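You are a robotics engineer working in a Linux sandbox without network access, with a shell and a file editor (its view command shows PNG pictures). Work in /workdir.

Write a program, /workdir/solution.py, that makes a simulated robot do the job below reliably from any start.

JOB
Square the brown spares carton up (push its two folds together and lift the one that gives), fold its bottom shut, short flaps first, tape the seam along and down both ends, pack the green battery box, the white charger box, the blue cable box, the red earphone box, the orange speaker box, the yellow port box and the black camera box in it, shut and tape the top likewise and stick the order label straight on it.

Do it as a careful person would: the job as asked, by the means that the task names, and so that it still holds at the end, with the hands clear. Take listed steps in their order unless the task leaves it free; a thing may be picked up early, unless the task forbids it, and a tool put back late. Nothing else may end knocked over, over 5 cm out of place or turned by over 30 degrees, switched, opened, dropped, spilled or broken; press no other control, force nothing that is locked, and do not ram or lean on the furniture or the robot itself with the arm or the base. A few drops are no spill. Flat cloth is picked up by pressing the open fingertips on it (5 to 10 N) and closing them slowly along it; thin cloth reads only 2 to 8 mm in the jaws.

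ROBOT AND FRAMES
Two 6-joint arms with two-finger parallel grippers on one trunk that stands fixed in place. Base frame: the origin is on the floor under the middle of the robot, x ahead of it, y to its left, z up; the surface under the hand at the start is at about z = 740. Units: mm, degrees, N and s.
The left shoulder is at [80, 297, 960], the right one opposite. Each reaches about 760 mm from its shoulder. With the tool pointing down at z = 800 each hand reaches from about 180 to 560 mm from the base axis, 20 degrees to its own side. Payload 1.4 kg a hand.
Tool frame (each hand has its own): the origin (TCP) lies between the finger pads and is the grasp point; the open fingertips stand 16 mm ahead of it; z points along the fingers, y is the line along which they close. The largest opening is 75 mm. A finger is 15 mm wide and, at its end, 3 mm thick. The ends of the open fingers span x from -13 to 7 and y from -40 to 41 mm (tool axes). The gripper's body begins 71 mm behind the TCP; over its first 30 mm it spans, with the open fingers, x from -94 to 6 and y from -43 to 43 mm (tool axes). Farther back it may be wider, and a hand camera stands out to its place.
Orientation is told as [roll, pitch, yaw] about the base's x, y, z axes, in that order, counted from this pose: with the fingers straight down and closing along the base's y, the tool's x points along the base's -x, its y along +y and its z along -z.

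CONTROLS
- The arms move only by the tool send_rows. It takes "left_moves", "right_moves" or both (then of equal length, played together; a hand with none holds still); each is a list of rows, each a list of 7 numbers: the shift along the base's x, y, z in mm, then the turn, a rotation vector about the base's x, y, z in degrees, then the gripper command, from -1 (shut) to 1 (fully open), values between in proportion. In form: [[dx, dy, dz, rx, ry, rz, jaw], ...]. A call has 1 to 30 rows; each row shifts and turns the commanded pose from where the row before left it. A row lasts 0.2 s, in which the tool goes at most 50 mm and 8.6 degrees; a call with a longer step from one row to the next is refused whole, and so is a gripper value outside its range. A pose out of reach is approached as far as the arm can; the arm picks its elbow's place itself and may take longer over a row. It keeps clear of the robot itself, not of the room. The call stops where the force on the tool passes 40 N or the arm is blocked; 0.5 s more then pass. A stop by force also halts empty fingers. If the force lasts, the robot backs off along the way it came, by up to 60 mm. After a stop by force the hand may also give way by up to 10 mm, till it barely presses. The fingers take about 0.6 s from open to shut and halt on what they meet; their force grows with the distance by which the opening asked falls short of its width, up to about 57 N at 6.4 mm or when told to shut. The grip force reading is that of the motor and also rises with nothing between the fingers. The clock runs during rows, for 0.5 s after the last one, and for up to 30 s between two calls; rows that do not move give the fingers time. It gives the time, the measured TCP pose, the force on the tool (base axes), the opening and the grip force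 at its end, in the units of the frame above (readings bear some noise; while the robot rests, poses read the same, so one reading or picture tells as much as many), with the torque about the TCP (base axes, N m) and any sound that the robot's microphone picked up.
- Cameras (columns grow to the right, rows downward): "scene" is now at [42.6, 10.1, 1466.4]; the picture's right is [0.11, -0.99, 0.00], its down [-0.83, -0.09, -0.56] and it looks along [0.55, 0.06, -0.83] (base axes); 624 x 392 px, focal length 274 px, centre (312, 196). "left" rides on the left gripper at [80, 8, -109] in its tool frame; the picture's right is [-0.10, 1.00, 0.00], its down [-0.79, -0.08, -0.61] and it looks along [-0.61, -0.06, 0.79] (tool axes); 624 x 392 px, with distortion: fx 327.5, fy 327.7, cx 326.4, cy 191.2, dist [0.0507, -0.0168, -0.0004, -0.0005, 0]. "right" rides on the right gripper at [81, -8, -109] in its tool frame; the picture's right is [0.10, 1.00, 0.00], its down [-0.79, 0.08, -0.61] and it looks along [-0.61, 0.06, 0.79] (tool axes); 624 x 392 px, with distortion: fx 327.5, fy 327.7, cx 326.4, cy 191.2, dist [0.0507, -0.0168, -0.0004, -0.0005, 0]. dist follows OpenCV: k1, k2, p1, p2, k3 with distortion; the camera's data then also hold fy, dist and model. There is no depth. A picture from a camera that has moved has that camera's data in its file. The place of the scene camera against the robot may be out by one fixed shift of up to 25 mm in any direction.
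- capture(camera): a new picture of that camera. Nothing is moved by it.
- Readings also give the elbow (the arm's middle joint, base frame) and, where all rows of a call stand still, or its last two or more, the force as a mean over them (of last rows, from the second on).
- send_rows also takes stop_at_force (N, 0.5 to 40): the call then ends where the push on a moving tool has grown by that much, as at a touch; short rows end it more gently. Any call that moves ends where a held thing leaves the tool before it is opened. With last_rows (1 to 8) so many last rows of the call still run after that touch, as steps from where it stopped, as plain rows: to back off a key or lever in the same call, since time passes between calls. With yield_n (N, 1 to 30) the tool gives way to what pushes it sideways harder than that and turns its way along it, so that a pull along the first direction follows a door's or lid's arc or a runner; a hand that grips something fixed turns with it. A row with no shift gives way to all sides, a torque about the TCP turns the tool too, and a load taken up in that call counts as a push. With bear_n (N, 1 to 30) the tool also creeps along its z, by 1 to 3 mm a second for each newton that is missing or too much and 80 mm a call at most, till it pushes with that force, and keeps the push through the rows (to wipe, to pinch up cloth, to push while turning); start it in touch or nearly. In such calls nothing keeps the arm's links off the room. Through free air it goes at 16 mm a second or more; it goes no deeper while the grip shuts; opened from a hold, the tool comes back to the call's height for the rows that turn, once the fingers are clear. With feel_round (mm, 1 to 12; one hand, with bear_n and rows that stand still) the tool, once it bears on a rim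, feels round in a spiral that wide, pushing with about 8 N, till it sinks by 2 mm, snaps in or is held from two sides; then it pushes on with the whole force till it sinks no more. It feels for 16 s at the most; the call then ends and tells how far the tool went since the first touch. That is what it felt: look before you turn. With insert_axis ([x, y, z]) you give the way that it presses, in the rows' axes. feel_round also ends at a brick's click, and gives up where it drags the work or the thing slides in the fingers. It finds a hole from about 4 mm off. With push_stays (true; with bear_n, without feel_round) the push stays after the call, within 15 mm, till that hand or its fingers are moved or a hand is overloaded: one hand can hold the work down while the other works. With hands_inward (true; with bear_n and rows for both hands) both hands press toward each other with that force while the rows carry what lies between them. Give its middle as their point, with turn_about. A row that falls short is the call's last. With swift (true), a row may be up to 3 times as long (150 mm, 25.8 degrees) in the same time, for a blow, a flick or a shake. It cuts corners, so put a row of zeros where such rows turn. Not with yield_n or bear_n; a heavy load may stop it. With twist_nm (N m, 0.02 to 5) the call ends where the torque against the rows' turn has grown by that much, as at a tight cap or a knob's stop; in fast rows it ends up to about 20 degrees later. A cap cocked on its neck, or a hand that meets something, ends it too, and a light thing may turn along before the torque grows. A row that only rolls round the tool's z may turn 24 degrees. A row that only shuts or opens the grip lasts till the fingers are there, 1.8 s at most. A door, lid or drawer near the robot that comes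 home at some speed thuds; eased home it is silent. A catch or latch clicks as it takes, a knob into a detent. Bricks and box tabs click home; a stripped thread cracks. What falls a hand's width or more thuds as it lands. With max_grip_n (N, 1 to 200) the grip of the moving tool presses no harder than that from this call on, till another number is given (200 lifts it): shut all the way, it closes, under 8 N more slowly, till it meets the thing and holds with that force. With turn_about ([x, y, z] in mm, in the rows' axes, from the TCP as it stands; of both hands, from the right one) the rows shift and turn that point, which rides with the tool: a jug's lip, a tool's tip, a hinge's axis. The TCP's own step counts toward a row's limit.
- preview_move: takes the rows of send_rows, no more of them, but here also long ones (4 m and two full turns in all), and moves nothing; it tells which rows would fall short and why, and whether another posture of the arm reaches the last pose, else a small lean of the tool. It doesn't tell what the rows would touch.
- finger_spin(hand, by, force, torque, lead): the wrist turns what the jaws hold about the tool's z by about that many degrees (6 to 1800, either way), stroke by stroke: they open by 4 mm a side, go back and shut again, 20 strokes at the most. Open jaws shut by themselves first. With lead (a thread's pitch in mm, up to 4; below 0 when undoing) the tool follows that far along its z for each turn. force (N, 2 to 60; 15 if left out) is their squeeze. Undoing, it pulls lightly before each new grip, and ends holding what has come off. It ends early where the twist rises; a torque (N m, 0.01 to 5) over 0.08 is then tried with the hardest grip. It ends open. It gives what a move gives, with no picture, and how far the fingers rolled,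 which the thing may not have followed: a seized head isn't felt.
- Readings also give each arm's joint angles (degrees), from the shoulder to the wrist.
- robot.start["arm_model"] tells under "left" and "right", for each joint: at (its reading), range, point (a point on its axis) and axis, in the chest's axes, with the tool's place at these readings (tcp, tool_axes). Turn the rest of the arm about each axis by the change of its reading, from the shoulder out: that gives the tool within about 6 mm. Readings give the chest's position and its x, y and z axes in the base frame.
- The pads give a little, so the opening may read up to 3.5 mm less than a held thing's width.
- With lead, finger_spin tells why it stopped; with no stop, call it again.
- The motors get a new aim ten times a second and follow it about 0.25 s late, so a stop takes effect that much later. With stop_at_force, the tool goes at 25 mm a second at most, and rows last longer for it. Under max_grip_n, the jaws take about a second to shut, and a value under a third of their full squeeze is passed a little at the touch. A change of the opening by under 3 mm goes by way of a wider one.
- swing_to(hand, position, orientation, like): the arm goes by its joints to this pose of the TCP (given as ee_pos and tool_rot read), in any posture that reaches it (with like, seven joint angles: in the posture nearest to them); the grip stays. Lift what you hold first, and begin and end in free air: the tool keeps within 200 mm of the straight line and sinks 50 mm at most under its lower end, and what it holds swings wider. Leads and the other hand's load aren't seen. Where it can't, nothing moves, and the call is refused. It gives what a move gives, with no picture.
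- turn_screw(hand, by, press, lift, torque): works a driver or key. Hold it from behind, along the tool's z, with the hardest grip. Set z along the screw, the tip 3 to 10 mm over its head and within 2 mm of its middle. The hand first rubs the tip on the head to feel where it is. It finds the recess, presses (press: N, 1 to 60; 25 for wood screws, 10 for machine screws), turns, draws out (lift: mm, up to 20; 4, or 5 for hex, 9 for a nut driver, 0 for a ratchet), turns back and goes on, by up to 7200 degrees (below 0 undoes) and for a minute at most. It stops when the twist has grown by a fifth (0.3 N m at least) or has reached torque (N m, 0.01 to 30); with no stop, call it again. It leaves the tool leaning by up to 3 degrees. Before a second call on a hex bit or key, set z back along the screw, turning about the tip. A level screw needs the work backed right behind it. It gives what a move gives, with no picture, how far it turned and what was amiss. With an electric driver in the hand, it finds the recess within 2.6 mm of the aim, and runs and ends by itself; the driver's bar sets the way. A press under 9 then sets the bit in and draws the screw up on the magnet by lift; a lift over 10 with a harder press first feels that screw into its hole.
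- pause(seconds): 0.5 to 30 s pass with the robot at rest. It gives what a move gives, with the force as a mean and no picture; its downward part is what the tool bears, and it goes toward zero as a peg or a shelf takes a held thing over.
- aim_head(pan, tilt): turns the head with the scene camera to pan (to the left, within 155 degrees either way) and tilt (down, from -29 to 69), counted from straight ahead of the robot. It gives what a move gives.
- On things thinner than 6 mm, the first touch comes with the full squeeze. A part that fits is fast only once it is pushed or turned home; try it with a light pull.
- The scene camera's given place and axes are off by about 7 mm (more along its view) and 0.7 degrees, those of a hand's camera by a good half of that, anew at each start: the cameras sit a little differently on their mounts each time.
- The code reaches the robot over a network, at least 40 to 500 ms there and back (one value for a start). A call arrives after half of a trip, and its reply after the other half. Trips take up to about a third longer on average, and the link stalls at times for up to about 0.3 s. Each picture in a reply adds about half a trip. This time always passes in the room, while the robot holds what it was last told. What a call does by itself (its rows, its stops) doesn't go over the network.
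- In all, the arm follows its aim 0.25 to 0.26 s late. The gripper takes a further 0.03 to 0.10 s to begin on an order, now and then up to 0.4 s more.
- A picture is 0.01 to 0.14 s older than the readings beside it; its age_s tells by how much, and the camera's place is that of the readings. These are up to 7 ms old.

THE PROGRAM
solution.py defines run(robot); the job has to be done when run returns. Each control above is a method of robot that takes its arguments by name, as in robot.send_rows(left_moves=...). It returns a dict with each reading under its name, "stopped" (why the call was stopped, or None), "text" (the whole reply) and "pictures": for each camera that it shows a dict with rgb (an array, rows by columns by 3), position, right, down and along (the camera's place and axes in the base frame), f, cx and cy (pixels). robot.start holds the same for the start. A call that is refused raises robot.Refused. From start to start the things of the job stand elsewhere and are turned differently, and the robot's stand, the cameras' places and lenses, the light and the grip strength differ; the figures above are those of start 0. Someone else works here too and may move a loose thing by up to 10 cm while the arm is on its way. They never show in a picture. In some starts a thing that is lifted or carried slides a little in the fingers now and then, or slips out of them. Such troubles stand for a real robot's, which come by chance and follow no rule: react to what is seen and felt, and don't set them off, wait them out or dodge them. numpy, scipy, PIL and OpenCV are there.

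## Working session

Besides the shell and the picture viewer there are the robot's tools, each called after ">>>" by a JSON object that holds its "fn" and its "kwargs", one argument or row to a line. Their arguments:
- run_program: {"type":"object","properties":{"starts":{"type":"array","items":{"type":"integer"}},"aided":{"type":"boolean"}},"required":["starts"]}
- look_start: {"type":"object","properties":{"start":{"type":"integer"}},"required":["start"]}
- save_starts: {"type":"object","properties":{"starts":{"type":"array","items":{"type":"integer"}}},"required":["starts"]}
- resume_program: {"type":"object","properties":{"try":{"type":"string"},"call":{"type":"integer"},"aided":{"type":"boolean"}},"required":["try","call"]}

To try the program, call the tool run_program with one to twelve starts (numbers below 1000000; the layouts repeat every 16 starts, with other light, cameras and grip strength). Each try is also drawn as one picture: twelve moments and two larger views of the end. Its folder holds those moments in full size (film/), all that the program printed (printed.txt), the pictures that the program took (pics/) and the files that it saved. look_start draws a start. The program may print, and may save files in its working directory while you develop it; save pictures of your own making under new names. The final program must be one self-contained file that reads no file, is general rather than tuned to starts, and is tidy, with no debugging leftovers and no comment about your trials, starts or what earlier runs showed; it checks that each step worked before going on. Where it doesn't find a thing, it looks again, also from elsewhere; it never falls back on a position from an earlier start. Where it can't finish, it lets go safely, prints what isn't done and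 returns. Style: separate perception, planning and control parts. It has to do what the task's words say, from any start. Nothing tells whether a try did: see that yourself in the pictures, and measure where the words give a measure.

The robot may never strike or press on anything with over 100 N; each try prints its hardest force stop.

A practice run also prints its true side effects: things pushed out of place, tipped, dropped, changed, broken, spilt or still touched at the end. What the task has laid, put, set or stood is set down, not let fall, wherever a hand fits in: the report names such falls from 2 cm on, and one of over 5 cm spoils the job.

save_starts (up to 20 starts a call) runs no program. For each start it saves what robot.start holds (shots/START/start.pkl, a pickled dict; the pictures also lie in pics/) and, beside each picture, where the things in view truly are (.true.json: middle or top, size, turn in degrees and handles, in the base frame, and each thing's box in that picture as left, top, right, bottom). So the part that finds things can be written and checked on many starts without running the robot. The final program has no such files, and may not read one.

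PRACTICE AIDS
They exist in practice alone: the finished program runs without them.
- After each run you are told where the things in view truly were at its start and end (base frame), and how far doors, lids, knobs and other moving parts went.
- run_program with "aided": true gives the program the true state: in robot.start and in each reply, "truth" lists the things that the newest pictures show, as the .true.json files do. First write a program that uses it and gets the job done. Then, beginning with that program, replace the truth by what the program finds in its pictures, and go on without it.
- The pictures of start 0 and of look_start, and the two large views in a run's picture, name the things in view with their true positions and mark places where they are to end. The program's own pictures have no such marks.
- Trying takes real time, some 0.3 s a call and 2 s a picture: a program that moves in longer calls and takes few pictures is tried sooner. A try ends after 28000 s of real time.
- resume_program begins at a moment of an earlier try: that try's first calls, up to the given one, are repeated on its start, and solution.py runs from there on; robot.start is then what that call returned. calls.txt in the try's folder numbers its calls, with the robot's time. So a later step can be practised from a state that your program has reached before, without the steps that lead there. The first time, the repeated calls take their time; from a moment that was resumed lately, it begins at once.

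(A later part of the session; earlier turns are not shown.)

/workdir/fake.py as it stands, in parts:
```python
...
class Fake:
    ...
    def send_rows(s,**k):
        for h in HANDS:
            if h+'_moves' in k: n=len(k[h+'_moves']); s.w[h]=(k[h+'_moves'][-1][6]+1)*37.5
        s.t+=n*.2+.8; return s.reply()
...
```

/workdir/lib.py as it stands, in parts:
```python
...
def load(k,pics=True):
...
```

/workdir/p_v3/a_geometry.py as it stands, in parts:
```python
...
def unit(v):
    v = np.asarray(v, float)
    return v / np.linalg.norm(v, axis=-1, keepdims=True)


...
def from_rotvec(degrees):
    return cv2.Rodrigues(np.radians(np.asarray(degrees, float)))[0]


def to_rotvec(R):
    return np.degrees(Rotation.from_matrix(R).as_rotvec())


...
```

```bash
cd /workdir && cat > w40.py <<'EOF'
from off import *
A=[a for a in pickle.load(open('/workdir/blk.pkl','rb')) if a['d']<200 and not(a['b'] and a['d']>100)]
for a in A:
    a['sf']=np.linalg.norm(a['cmd']-a['moved']); a['sr']=np.linalg.norm(to_rotvec(from_rotvec(a['crot'])@from_rotvec(a['mrot']).T))
    a['al']=a['s']@unit(a['cmd']+1e-9); a['ar']=a['rot']@unit(a['crot']+1e-9); a['pr']=a['moved']@unit(a['cmd']+1e-9); a['prr']=a['mrot']@unit(a['crot']+1e-9)
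f=lambda a:'%d %-13s d%3d a%.1f %5s cmd%d/%d prog%d/%d short%d/%.1f along%d/%.1f F%.0f'%(a['b'],a['id'],a['d'],a['a'],a['rows'],np.linalg.norm(a['cmd']),a['ca'],a['pr'],a['prr'],a['sf'],a['sr'],a['al'],a['ar'],np.linalg.norm(a['F']))
print(*[f(a) for a in A if a['b']],sep='\n')
N=[a for a in A if not a['b']]
for k in ('sr','sf'): print(k,*[f(a) for a in sorted([a for a in N if np.linalg.norm(a['F'])<11],key=lambda a:-a[k])[:8]],sep='\n')
print('9',*[f(a) for a in N if a['rows']=='9/9' and a['id'][-1]=='r'],sep='\n')
print('short calls',*[f(a) for a in sorted([a for a in N if a['rows'] in('1/1','2/2') and a['id'][-1]=='r' and a['s'][2]>0],key=lambda a:-a['a'])[:6]],sep='\n')
EOF
python3 w40.py
```

```text
1 070_64#196l   d 62 a13.6   6/6 cmd35/15 prog31/12 short10/4.0 along9/1.7 F1
1 074_107#165r  d 69 a12.4   9/9 cmd72/20 prog30/5 short58/15.8 along66/9.0 F2
1 074_107#207r  d 75 a12.5   9/9 cmd72/21 prog31/6 short54/15.2 along70/8.7 F3
1 074_107#249r  d 74 a12.7   9/9 cmd72/21 prog30/5 short54/15.6 along70/8.9 F1
1 074_91#206r   d 78 a13.5   9/9 cmd73/20 prog28/5 short56/15.6 along74/9.5 F2
1 055_37#174r   d 80 a18.5 28/30 cmd744/152 prog707/160 short67/20.7 along58/-9.7 F4
1 055_37#175r   d 61 a13.0   2/2 cmd47/10 prog-13/-2 short61/13.0 along61/13.0 F6
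1 055_37#177r   d 57 a12.6   6/6 cmd104/11 prog67/2 short42/9.3 along51/12.6 F7
1 055_43#147r   d 73 a14.9 28/30 cmd630/173 prog599/164 short51/18.7 along59/6.5 F2
1 055_45#135r   d 83 a18.3 28/30 cmd650/166 prog617/176 short51/19.6 along68/-11.7 F3
1 064_59#258l   d 61 a13.8   5/5 cmd35/14 prog30/11 short8/4.5 along5/1.7 F0
1 047_33#168r   d 81 a17.1 30/30 cmd562/172 prog522/177 short55/20.0 along71/-9.9 F6
sr
0 074_107#312l  d 43 a11.2 12/12 cmd283/82 prog25/1 short258/80.7 along-26/10.6 F7
0 074_98#428r   d 68 a13.3 30/30 cmd335/166 prog330/160 short29/18.2 along22/6.4 F9
0 072_79#422r   d 50 a11.2   9/9 cmd70/23 prog30/5 short55/17.8 along48/9.5 F8
0 070_60#218r   d 47 a10.8   9/9 cmd68/24 prog33/7 short53/17.6 along44/9.5 F7
0 070_66#445r   d 68 a13.1 30/30 cmd315/171 prog311/164 short38/17.5 along29/8.0 F9
0 072_72#463r   d 66 a13.2 30/30 cmd408/179 prog384/-171 short53/17.3 along42/-8.1 F9
0 072_74#461r   d 65 a13.2 30/30 cmd441/178 prog418/169 short57/17.3 along41/7.7 F9
0 074_104#462r  d 66 a13.3 30/30 cmd418/179 prog395/171 short51/17.2 along43/8.1 F9
sf
0 074_107#312l  d 43 a11.2 12/12 cmd283/82 prog25/1 short258/80.7 along-26/10.6 F7
0 064_59#272l   d 69 a13.8  9/10 cmd95/14 prog27/1 short72/13.7 along65/13.8 F11
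0 070_66#186l   d 64 a13.0  9/10 cmd93/14 prog28/1 short70/13.0 along60/12.9 F11
0 073_84#199l   d 64 a12.4  9/10 cmd91/13 prog28/1 short69/12.3 along60/12.3 F11
0 072_78#242l   d 65 a12.5  9/10 cmd91/13 prog27/0 short69/12.7 along61/12.4 F11
0 073_89#219l   d 63 a12.9  9/10 cmd90/13 prog29/0 short67/12.8 along58/12.8 F10
0 072_81#186l   d 62 a13.0  9/10 cmd91/13 prog29/0 short65/12.5 along59/12.8 F10
0 070_64#195l   d 61 a12.5  9/10 cmd90/13 prog30/1 short64/12.2 along57/12.4 F11
9
0 070_60#218r   d 47 a10.8   9/9 cmd68/24 prog33/7 short53/17.6 along44/9.5 F7
0 070_61#394r   d 33 a11.0   9/9 cmd63/11 prog32/1 short34/10.3 along21/10.5 F7
0 070_71#162r   d 63 a12.5   9/9 cmd69/23 prog33/7 short54/16.5 along57/10.7 F10
0 072_73#385r   d 46 a10.7   9/9 cmd67/22 prog36/7 short47/15.4 along42/8.5 F7
0 072_77#152r   d 49 a10.5   9/9 cmd68/22 prog37/7 short47/15.7 along45/8.9 F8
0 072_77#375r   d 51 a10.7   9/9 cmd71/22 prog32/6 short51/16.8 along47/8.8 F8
0 072_79#422r   d 50 a11.2   9/9 cmd70/23 prog30/5 short55/17.8 along48/9.5 F8
0 072_81#464r   d 34 a10.6   9/9 cmd64/11 prog30/1 short36/9.8 along21/9.8 F7
0 073_87#169r   d 61 a12.2   9/9 cmd69/23 prog32/7 short52/16.6 along55/10.5 F10
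0 073_87#458r   d 61 a11.8   9/9 cmd72/24 prog33/7 short51/17.1 along56/10.2 F9
0 073_92#150r   d 49 a10.5   9/9 cmd66/23 prog36/7 short48/15.9 along45/9.0 F8
0 074_100#166r  d 62 a10.9   9/9 cmd72/21 prog37/7 short50/14.4 along59/8.0 F7
0 074_107#291r  d 64 a11.1   9/9 cmd73/21 prog37/6 short53/15.1 along61/8.4 F6
0 074_84#164r   d 63 a11.2   9/9 cmd72/21 prog34/6 short52/14.9 along61/8.4 F8
0 074_91#249r   d 69 a11.5   9/9 cmd73/20 prog35/6 short51/14.8 along65/8.6 F8
0 064_59#485r   d 36 a11.5   9/9 cmd66/12 prog33/1 short36/10.4 along25/11.1 F7
short calls
0 070_71#163r   d 62 a11.4   2/2 cmd8/1 prog7/0 short1/2.0 along10/-0.9 F10
0 073_87#170r   d 61 a11.3   2/2 cmd8/1 prog8/0 short1/1.9 along14/-0.0 F9
0 073_88#442r   d 59 a11.3   2/2 cmd10/2 prog6/0 short6/2.3 along36/6.7 F8
0 074_104#168r  d 58 a11.2   2/2 cmd9/2 prog4/0 short8/2.2 along38/6.6 F8
0 072_74#466r   d 59 a11.2   2/2 cmd10/2 prog3/0 short10/2.4 along39/6.8 F8
0 070_66#450r   d 62 a11.2   2/2 cmd10/2 prog4/0 short8/2.4 along40/7.2 F8
```

```bash
cd /workdir && cp solution.py sol_074.py && cat > mkx.py <<'EOF'
import sys
from off import *
K=[kw for n,fn,kw,r in load('074_107',False) if n==165 and fn=='send_rows'][0]
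open('solution.py','w').write('''
import numpy as np
K=%r
def run(robot):
    def go(a,b,rest=0,**o):
        r=robot.send_rows(**{h:K[h][a:b]+[[0.]*6+K[h][-1][6:]]*rest for h in('left_moves','right_moves')},**o)
        print(a,b,rest,r['stopped'],r['time_s'],r['right_ee_pos'],r['right_tool_rot'],r['right_wrist_force'],r.get('heard'))
    print(robot.start['time_s'],robot.start['right_ee_pos'])
    %s
'''%(K,sys.argv[1]))
EOF
python3 mkx.py 'go(0,9,3); go(0,0,3); go(0,0,3)'
```

```text
(no output)
```

>>> {"fn": "resume_program", "kwargs": {
  "try": "074_start107",
  "call": 164
}}

```text
start 107: the program ran to its end; ended at 405 s after 3 calls; force stops 0; side effects: pk carton back bottom is still touched; pk carton front bottom is still touched; pk gun is still touched; pk gun does not stay where it was left; picture: runs/075_start107/film.png
truly, at the start (base frame, mm): brown spares carton middle [443.0, 59.0, 742.0], turned -92.0 degrees; green battery box middle [350.0, 286.0, 749.0], turned 46.0 degrees; brown spares carton inside top [399.0, 61.0, 828.0], turned -92.0 degrees; white charger box middle [427.0, 401.0, 757.0], turned -130.0 degrees; blue cable box middle [513.0, 240.0, 752.0], turned 85.0 degrees; red earphone box middle [248.0, 265.0, 754.0], turned -9.0 degrees; orange speaker box middle [539.0, 401.0, 753.0], turned 68.0 degrees; yellow port box middle [291.0, -266.0, 750.0], turned -83.0 degrees; black camera box middle [322.0, 396.0, 751.0], turned -93.0 degrees; order label middle [659.0, -309.0, 815.0], turned -127.0 degrees; brown spares carton back bottom flap middle [343.0, -107.0, 752.0], turned to 0.0 degrees (shut 90.0, open 0.0); brown spares carton front bottom flap middle [349.0, 62.0, 742.0], turned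 to 0.0 degrees (shut 90.0, open 0.0); brown spares carton back wall middle [437.0, -111.0, 752.0], turned to 178.0 degrees (shut 90.0, open 0.0); brown spares carton left bottom flap middle [355.0, 97.0, 749.0], turned to 0.0 degrees (shut 90.0, open 0.0); brown spares carton left wall middle [444.0, 94.0, 749.0], turned to 2.0 degrees (shut 90.0, open 0.0); brown spares carton left top flap middle [534.0, 91.0, 749.0], turned to 0.0 degrees (shut 90.0, open 0.0)
truly, at the end (base frame, mm): brown spares carton middle [361.0, -52.0, 876.0], turned -35.0 degrees; green battery box middle [350.0, 286.0, 749.0], turned 46.0 degrees; brown spares carton inside top [412.0, 19.0, 921.0], turned -35.0 degrees; white charger box middle [427.0, 401.0, 757.0], turned -130.0 degrees; blue cable box middle [491.0, 326.0, 752.0], turned 58.0 degrees; red earphone box middle [248.0, 265.0, 754.0], turned -9.0 degrees; orange speaker box middle [539.0, 401.0, 753.0], turned 68.0 degrees; yellow port box middle [452.0, -446.0, 750.0], turned -112.0 degrees; black camera box middle [322.0, 396.0, 751.0], turned -93.0 degrees; order label middle [659.0, -309.0, 815.0], turned -127.0 degrees; brown spares carton left bottom flap middle [349.0, 61.0, 923.0], turned to 90.5 degrees (shut 90.0, open 0.0); red tape gun middle [515.0, -49.0, 1089.0], turned -36.0 degrees; brown spares carton back bottom flap middle [442.0, 51.0, 927.0], turned to 90.1 degrees (shut 90.0, open 0.0); brown spares carton front bottom flap middle [386.0, -17.0, 927.0], turned to 90.1 degrees (shut 90.0, open 0.0); brown spares carton left wall middle [315.0, 88.0, 876.0], turned to 87.9 degrees (shut 90.0, open 0.0); brown spares carton back wall middle [467.0, 86.0, 876.0], turned to 92.1 degrees (shut 90.0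, open 0.0)
truly, parts that move: brown spares carton back bottom flap turns from 90 (shut) to 0 (open) degrees: 0 at the start, 0 to 90.3 on the way, 90.1 at the end; brown spares carton front bottom flap turns from 90 (shut) to 0 (open) degrees: 0 at the start, -0.8 to 90.3 on the way, 90.1 at the end; brown spares carton back wall turns from 90 (shut) to 0 (open) degrees: 178 at the start, 45 to 178 on the way, 92.1 at the end; brown spares carton left bottom flap turns from 90 (shut) to 0 (open) degrees: 0 at the start, 0 to 149 on the way, 90.5 at the end; brown spares carton left wall turns from 90 (shut) to 0 (open) degrees: 2 at the start, 2 to 135 on the way, 87.9 at the end; brown spares carton left top flap turns from 90 (shut) to 0 (open) degrees: 0 at the start, 0 to 0 on the way, 0 at the end; brown spares carton front top flap turns from 90 (shut) to 0 (open) degrees: 0 at the start, 0 to 0.8 on the way, 0.8 at the end; brown spares carton back top flap turns from 90 (shut) to 0 (open) degrees: 0 at the start, 0 to 0 on the way, 0 at the end
398.6 [503.9, -42.3, 1104.8]
0 9 3 stopped in row 12 (right hand): the arm was blocked; the commanded pose is now the measured one 402.3 [480.8, -24.4, 1146.8] [-52.4, -64.1, 102.4] [-1.1, -0.7, -1.0] rip
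0 0 3 None 403.8 [481.1, -24.7, 1146.4] [-52.2, -64.0, 102.1] [-0.9, -0.4, -2.7] None
0 0 3 None 405.2 [481.0, -25.3, 1146.0] [-52.2, -64.0, 102.0] [-0.4, -0.1, -1.2] None
```

```bash
cd /workdir && python3 mkx.py 'go(0,3); go(3,5); go(5,7); go(7,9); go(0,0,3)
    for dz,n in ((5,1),(5,2),(-15,1),(4,5)):
        r=robot.send_rows(right_moves=[[0,0,dz,0,0,0,-1]]*n); print(dz,n,r["stopped"],r["right_ee_pos"],r["right_wrist_force"],r.get("heard"))'
```

```text
(no output)
```

>>> {"fn": "resume_program", "kwargs": {
  "try": "074_start107",
  "call": 164
}}

```text
start 107: the program ran to its end; ended at 412 s after 9 calls; force stops 0; side effects: pk carton back bottom is still touched; pk carton front bottom is still touched; pk gun is still touched; picture: runs/076_start107/film.png
truly, at the start (base frame, mm): brown spares carton middle [443.0, 59.0, 742.0], turned -92.0 degrees; green battery box middle [350.0, 286.0, 749.0], turned 46.0 degrees; brown spares carton inside top [399.0, 61.0, 828.0], turned -92.0 degrees; white charger box middle [427.0, 401.0, 757.0], turned -130.0 degrees; blue cable box middle [513.0, 240.0, 752.0], turned 85.0 degrees; red earphone box middle [248.0, 265.0, 754.0], turned -9.0 degrees; orange speaker box middle [539.0, 401.0, 753.0], turned 68.0 degrees; yellow port box middle [291.0, -266.0, 750.0], turned -83.0 degrees; black camera box middle [322.0, 396.0, 751.0], turned -93.0 degrees; order label middle [659.0, -309.0, 815.0], turned -127.0 degrees; brown spares carton back bottom flap middle [343.0, -107.0, 752.0], turned to 0.0 degrees (shut 90.0, open 0.0); brown spares carton front bottom flap middle [349.0, 62.0, 742.0], turned to 0.0 degrees (shut 90.0, open 0.0); brown spares carton back wall middle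 [437.0, -111.0, 752.0], turned to 178.0 degrees (shut 90.0, open 0.0); brown spares carton left bottom flap middle [355.0, 97.0, 749.0], turned to 0.0 degrees (shut 90.0, open 0.0); brown spares carton left wall middle [444.0, 94.0, 749.0], turned to 2.0 degrees (shut 90.0, open 0.0); brown spares carton left top flap middle [534.0, 91.0, 749.0], turned to 0.0 degrees (shut 90.0, open 0.0)
truly, at the end (base frame, mm): brown spares carton middle [361.0, -52.0, 876.0], turned -35.0 degrees; green battery box middle [350.0, 286.0, 749.0], turned 46.0 degrees; brown spares carton inside top [412.0, 19.0, 921.0], turned -35.0 degrees; white charger box middle [427.0, 401.0, 757.0], turned -130.0 degrees; red earphone box middle [248.0, 265.0, 754.0], turned -9.0 degrees; yellow port box middle [452.0, -446.0, 750.0], turned -112.0 degrees; black camera box middle [322.0, 396.0, 751.0], turned -93.0 degrees; order label middle [659.0, -309.0, 815.0], turned -127.0 degrees; brown spares carton left bottom flap middle [349.0, 61.0, 923.0], turned to 90.5 degrees (shut 90.0, open 0.0); red tape gun middle [512.0, -63.0, 1084.0], turned -47.0 degrees; brown spares carton back bottom flap middle [442.0, 51.0, 928.0], turned to 88.8 degrees (shut 90.0, open 0.0); brown spares carton front bottom flap middle [386.0, -17.0, 928.0], turned to 89.1 degrees (shut 90.0, open 0.0); brown spares carton left wall middle [315.0, 88.0, 876.0], turned to 88.0 degrees (shut 90.0, open 0.0); brown spares carton back wall middle [467.0, 86.0, 876.0], turned to 92.0 degrees (shut 90.0, open 0.0); brown spares carton right bottom flap middle [479.0, -27.0, 923.0], turned to 90.8 degrees (shut 90.0, open 0.0); brown spares carton left top flap middle [315.0, 88.0, 787.0], turned to 0.0 degrees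 (shut 90.0, open 0.0)
truly, parts that move: brown spares carton back bottom flap turns from 90 (shut) to 0 (open) degrees: 0 at the start, 0 to 90.3 on the way, 88.8 at the end; brown spares carton front bottom flap turns from 90 (shut) to 0 (open) degrees: 0 at the start, 0 to 90.3 on the way, 89.1 at the end; brown spares carton back wall turns from 90 (shut) to 0 (open) degrees: 178 at the start, 92 to 178 on the way, 92 at the end; brown spares carton left bottom flap turns from 90 (shut) to 0 (open) degrees: 0 at the start, 0 to 90.5 on the way, 90.5 at the end; brown spares carton left wall turns from 90 (shut) to 0 (open) degrees: 2 at the start, 2 to 88 on the way, 88 at the end; brown spares carton left top flap turns from 90 (shut) to 0 (open) degrees: 0 at the start, 0 to 0 on the way, 0 at the end; brown spares carton right bottom flap turns from 90 (shut) to 0 (open) degrees: 90.8 at the start, 90.8 to 90.8 on the way, 90.8 at the end
398.6 [503.9, -42.3, 1104.8]
0 3 0 None 400.0 [500.1, -37.7, 1123.6] [-43.5, -67.7, 94.7] [5.5, -3.5, -8.1] rip
3 5 0 None 401.3 [494.0, -35.2, 1135.1] [-48.3, -66.6, 98.8] [5.3, -3.3, -7.1] None
5 7 0 None 402.6 [485.3, -25.7, 1148.1] [-53.9, -65.2, 104.6] [1.0, -0.4, -7.5] None
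7 9 0 stopped in row 2 (right hand): the arm was blocked; the commanded pose is now the measured one 404.5 [481.7, -26.0, 1144.2] [-52.6, -63.7, 102.5] [-0.2, -1.3, -1.7] None
0 0 3 None 406.0 [482.3, -27.8, 1142.0] [-51.7, -63.4, 101.2] [1.0, -1.3, -1.8] None
5 1 None [482.0, -29.1, 1139.8] [-2.5, -1.5, -6.2] None
5 2 None [482.0, -32.2, 1140.2] [-4.6, -4.1, -8.1] None
-15 1 None [483.5, -32.2, 1137.5] [2.7, -0.2, 1.1] None
4 5 None [480.8, -34.8, 1141.1] [-5.6, -3.7, -8.3] None
```

```bash
cd /workdir && wc -l p/*.py && cat p/b_robot.py
```

```text
   180 p/a_geometry.py
   198 p/b_robot.py
   199 p/c_things.py
   276 p/d_see.py
   258 p/e_find.py
   225 p/f_moves.py
   503 p/g_plan.py
   201 p/h_control.py
   812 p/i_job.py
  2852 total
# ======================================================================================================
# Models of the robot
# ======================================================================================================

TIP = vec(-3, 0, 16)
EYE = vec(80, 0, -109)
FINGER_BALLS = 56
OPEN = 75.0
# The corners of the gripper and its camera have to keep further from the robot's body than from other things.
GUARD = np.array([(x, y, -80, 22) for x in (-88, 0) for y in (-43, 43)] + [(80, 0, -118, 36)], float)
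LASH = vec(0.14, 0.02, 0.02, 0.05, 0.2, 0.1)


def finger_corners(jaw, side):
    inner = side * jaw / 2
    outer, root = inner + side * 3, inner + side * 25
    return np.array([(5, inner, 16), (5, outer, 16), (-11, inner, 16), (-11, outer, 16), (7, root, -50),
                     (-30, root, -50), (7, root, -70), (-50, root, -70), (-90, inner, -70), (7, inner, -70)], float)


@lru_cache(maxsize=None)
def hand_balls(jaw):
    """Balls that outline a hand with its camera, in its tool frame.  The first FINGER_BALLS outline the fingers."""
    fingers = []
    body = [((-44, 0, -110, 29), (-44, 0, -166, 31), 3), ((20, 0, -95, 8), (80, 0, -118, 20), 4),
            ((-84, -18, -100, 13), (-84, 18, -100, 13), 3)]
    for side in (-1, 1):
        c = np.c_[finger_corners(jaw, side), np.zeros(10)]
        fingers += [(c[1], c[4], 8), (c[3], c[5], 8), (c[2], c[8], 12)]
        body += [((-91, side * 34, -80, 10), (1, side * 34, -80, 10), 7), (c[6], c[7], 5)]
    return np.vstack([np.linspace(*row) for row in fingers + body])


def slack(q, lead):
    """How far the links lag behind their motors, by play and by weight; lead tells which way each joint last moved."""
    pitch = q[1] + q[2] + q[3] - 180
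    return LASH * lead + vec(0, 0, 0, 0.5 * sin(pitch), 0.2 * cos(pitch) * sin(q[4] - 90), 0)


class Errors:
    """How an arm and its camera truly lie against what the readings tell.

    The values are the joints' offsets (6), a shift of the whole arm (3) and the camera's slip on its mount (6).
    """

    SPREAD = vec(0.7, 0.4, 0.4, 2.5, 2.5, 2.5, 2.5, 2.5, 1, 4, 4, 5, 0.3, 0.3, 0.3)

    def __init__(self, values=np.zeros(15)):
        self.offset, self.shift = values[:6], values[6:9]
        self.slip = Pose(values[9:12], from_rotvec(values[12:]))


class Kinematics:
    """The six joints of one arm, with their angles as the motors count them."""

    LOW = vec(-148, -88, 2, -88, 2, -118)
    HIGH = vec(173, 118, 175, 88, 178, 118)
    UPPER, FORE, FORE_BEND, WRIST = 264.0, math.hypot(245, 60), atan2(60, 245), 74.0
    TCP = vec(44.0, 0.0, 166.3)
    ALONG_LINKS = np.vstack([np.linspace((1, 0, 0, 0), (0, 1, 0, 0), 7), np.linspace((0, 0, 1, 0), (0, 0, 0, 1), 3)])

    def __init__(self, hand, errors=Errors()):
        self.side, self.offset = SIDE[hand], errors.offset
        self.base = vec(60.0, 300.0 * self.side, 960.0) + errors.shift

    def chain(self, q):
        """A point on each joint's axis, these axes, and the tool pose."""
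        q = q + self.offset
        turn = rot_z(-self.side * q[0])
        shoulder = self.base + turn[:, 0] * 20
        elbow = shoulder + turn @ rot_y(q[1])[:, 2] * self.UPPER
        wrist = elbow + turn @ rot_y(q[1] + q[2] - self.FORE_BEND)[:, 2] * self.FORE
        pitched = turn @ rot_y(q[1] + q[2] + q[3] - 180)
        knuckle = wrist - pitched[:, 2] * self.WRIST
        R = pitched @ rot_x(self.side * (q[4] - 90)) @ rot_z(self.side * q[5]) @ TOOL_DOWN
        points = [self.base, shoulder, elbow, wrist, knuckle, knuckle]
        axes = [-self.side * UP, *[turn[:, 1]] * 3, self.side * pitched[:, 0], -self.side * R[:, 2]]
        return np.array(points), np.array(axes), Pose(knuckle + R @ self.TCP, R)

    def forward(self, q):
        return self.chain(q)[2]

    def inverse(self, pose):
        """The joint angles for a tool pose.  For one that is a little too far, the arm is stretched; beyond that, None."""
        knuckle = pose.p - pose.R @ self.TCP - self.base
        heading = atan2(knuckle[1], knuckle[0])
        M = rot_z(-heading) @ pose.R @ TOOL_DOWN
        pitch = atan2(M[0, 2], M[2, 2])
        swing = atan2(-M[1, 2], math.hypot(M[0, 2], M[2, 2]))
        out = math.hypot(knuckle[0], knuckle[1]) - 20 + self.WRIST * sin(pitch)
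        up = knuckle[2] + self.WRIST * cos(pitch)
        bend = (out ** 2 + up ** 2 - self.UPPER ** 2 - self.FORE ** 2) / (2 * self.UPPER * self.FORE)
        if not -1 < bend < 1.09:
            return None
        bend = math.degrees(math.acos(min(bend, cos(6))))
        shoulder = atan2(out, up) - atan2(self.FORE * sin(bend), self.UPPER + self.FORE * cos(bend))
        elbow = bend + self.FORE_BEND
        return vec(-self.side * heading, shoulder, elbow, wrap(pitch + 180 - shoulder - elbow),
                   90 + self.side * swing, self.side * atan2(M[1, 0], M[1, 1])) - self.offset

    def margin(self, q):
        """How many degrees the joints have left, or how many mm the arm's reach."""
        if q is None:
            return -90.0
        return min((q - self.LOW).min(), (self.HIGH - q).min(), (self.UPPER + self.FORE) * (1 - cos((q[2] - self.FORE_BEND) / 2)) - 1)

    def balls(self, q, jaw):
        """Balls that outline the hand, the forearm and the wrist."""
        points, axes, tool = self.chain(q)
        elbow, wrist, knuckle = points[2:5]
        ends = np.array([(*elbow, 40), (*wrist, 40), (*wrist, 30), (*(knuckle + 60 * self.side * axes[4]), 30)])
        return np.vstack([carried(tool, hand_balls(round(jaw))), self.ALONG_LINKS @ ends])

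    def parts(self, q, jaw):
        """Convex bodies that take in all of the arm that may hide something from a camera."""
        points, axes, tool = self.chain(q)
        shoulder, elbow, wrist, knuckle = points[1:5]
        links = ((shoulder, elbow, 45), (elbow, wrist, 45), (wrist, knuckle + 60 * self.side * axes[4], 32))
        hand = (((-100, 12), (-46, 46), (-112, -70)), ((-76, -12), (-32, 32), (-198, -90)), ((0, 108), (-32, 32), (-145, -85)))
        return ([tool(finger_corners(jaw + 4, side) * (1.1, 1, 1) - (0, 2 * side, 0)) for side in (-1, 1)]
                + [span(tool, *ranges).corners for ranges in hand] + [np.vstack([a + CUBE * r, b + CUBE * r]) for a, b, r in links])


def off_post(command):
    """How many mm a commanded pose leaves the wrist before the robot bars its way, for the sake of its post."""
    x, y, _ = command(-Kinematics.TCP)
    return x - 25 + max(0, abs(y) - 70)


class Load:
    """What a hand holds, in its tool frame."""

    def __init__(self, weight=0.0, centre=TIP, blocks=()):
        self.weight, self.centre, self.blocks = weight, centre, blocks
        self.balls = np.vstack([np.zeros((0, 4))] + [block.balls for block in blocks])


class Aim:
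    """Where a hand is to be, how far open, and with what force it is to push at which point of its tool frame."""

    def __init__(self, pose, jaw=0.0, push=(0, 0, 0), at=TIP):
        self.pose, self.jaw, self.push, self.at = pose, jaw, np.array(push, float), at

    def toward(self, other, share):
        blend = [a + share * (b - a) for a, b in ((self.jaw, other.jaw), (self.push, other.push), (self.at, other.at))]
        return Aim(self.pose.toward(other.pose, share), *blend)

    def shifted(self, by):
        return Aim(self.pose.shifted(by), self.jaw, at=self.at)

    def opened(self, jaw):
        return Aim(self.pose, jaw, self.push, self.at)

    def pushing(self, push):
        return Aim(self.pose, self.jaw, push, self.at)


def touch(point, R, push=(0, 0, 0), jaw=0.0, finger=0):
    """The aim with axes R that has the middle between the fingertips, or one of them (-1 or 1), at a point."""
    at = TIP + (0, finger * jaw / 2, 0)
    return Aim(Pose(point - R @ at, R), jaw, push, at)


class ArmModel:
    """An arm as it truly is, with its soft joints and what it holds."""

    STIFFNESS = vec(80, 80, 80, 10, 10, 10)
    FLEX = vec(0, 0, 0, 1, 1, 1)

    def __init__(self, hand):
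        self.hand, self.errors, self.load = hand, Errors(), Load()
        self.kin = self.nominal = Kinematics(hand)

    def levers(self, q, at):
        """The torque (N m) on each joint for a newton along each axis at a point of the tool."""
        points, axes, tool = self.kin.chain(q)
        return np.cross(axes, tool(at) - points) / 1000

    def burden(self, q):
        return self.levers(q, self.load.centre) @ UP * self.load.weight

    def give(self, q, aim):
        """By how many degrees the joints give way to an aim's push and the load."""
        if not self.load.weight and not aim.push.any():
            return np.zeros(6)
        torque = self.levers(q, aim.at) @ aim.push + self.burden(q)
        return np.degrees(torque / self.STIFFNESS) + self.FLEX * torque

    def balls(self, q, jaw):
        return np.vstack([self.kin.balls(q, jaw), carried(self.kin.forward(q), self.load.balls)])

    def outline(self, aim, load=Load()):
        """The balls of the arm and a load at an aim; for one out of reach, those of the hand alone."""
        q = self.kin.inverse(aim.pose)
        arm = carried(aim.pose, hand_balls(round(aim.jaw))) if q is None else self.kin.balls(q, aim.jaw)
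        return np.vstack([arm, carried(aim.pose, load.balls)])
```

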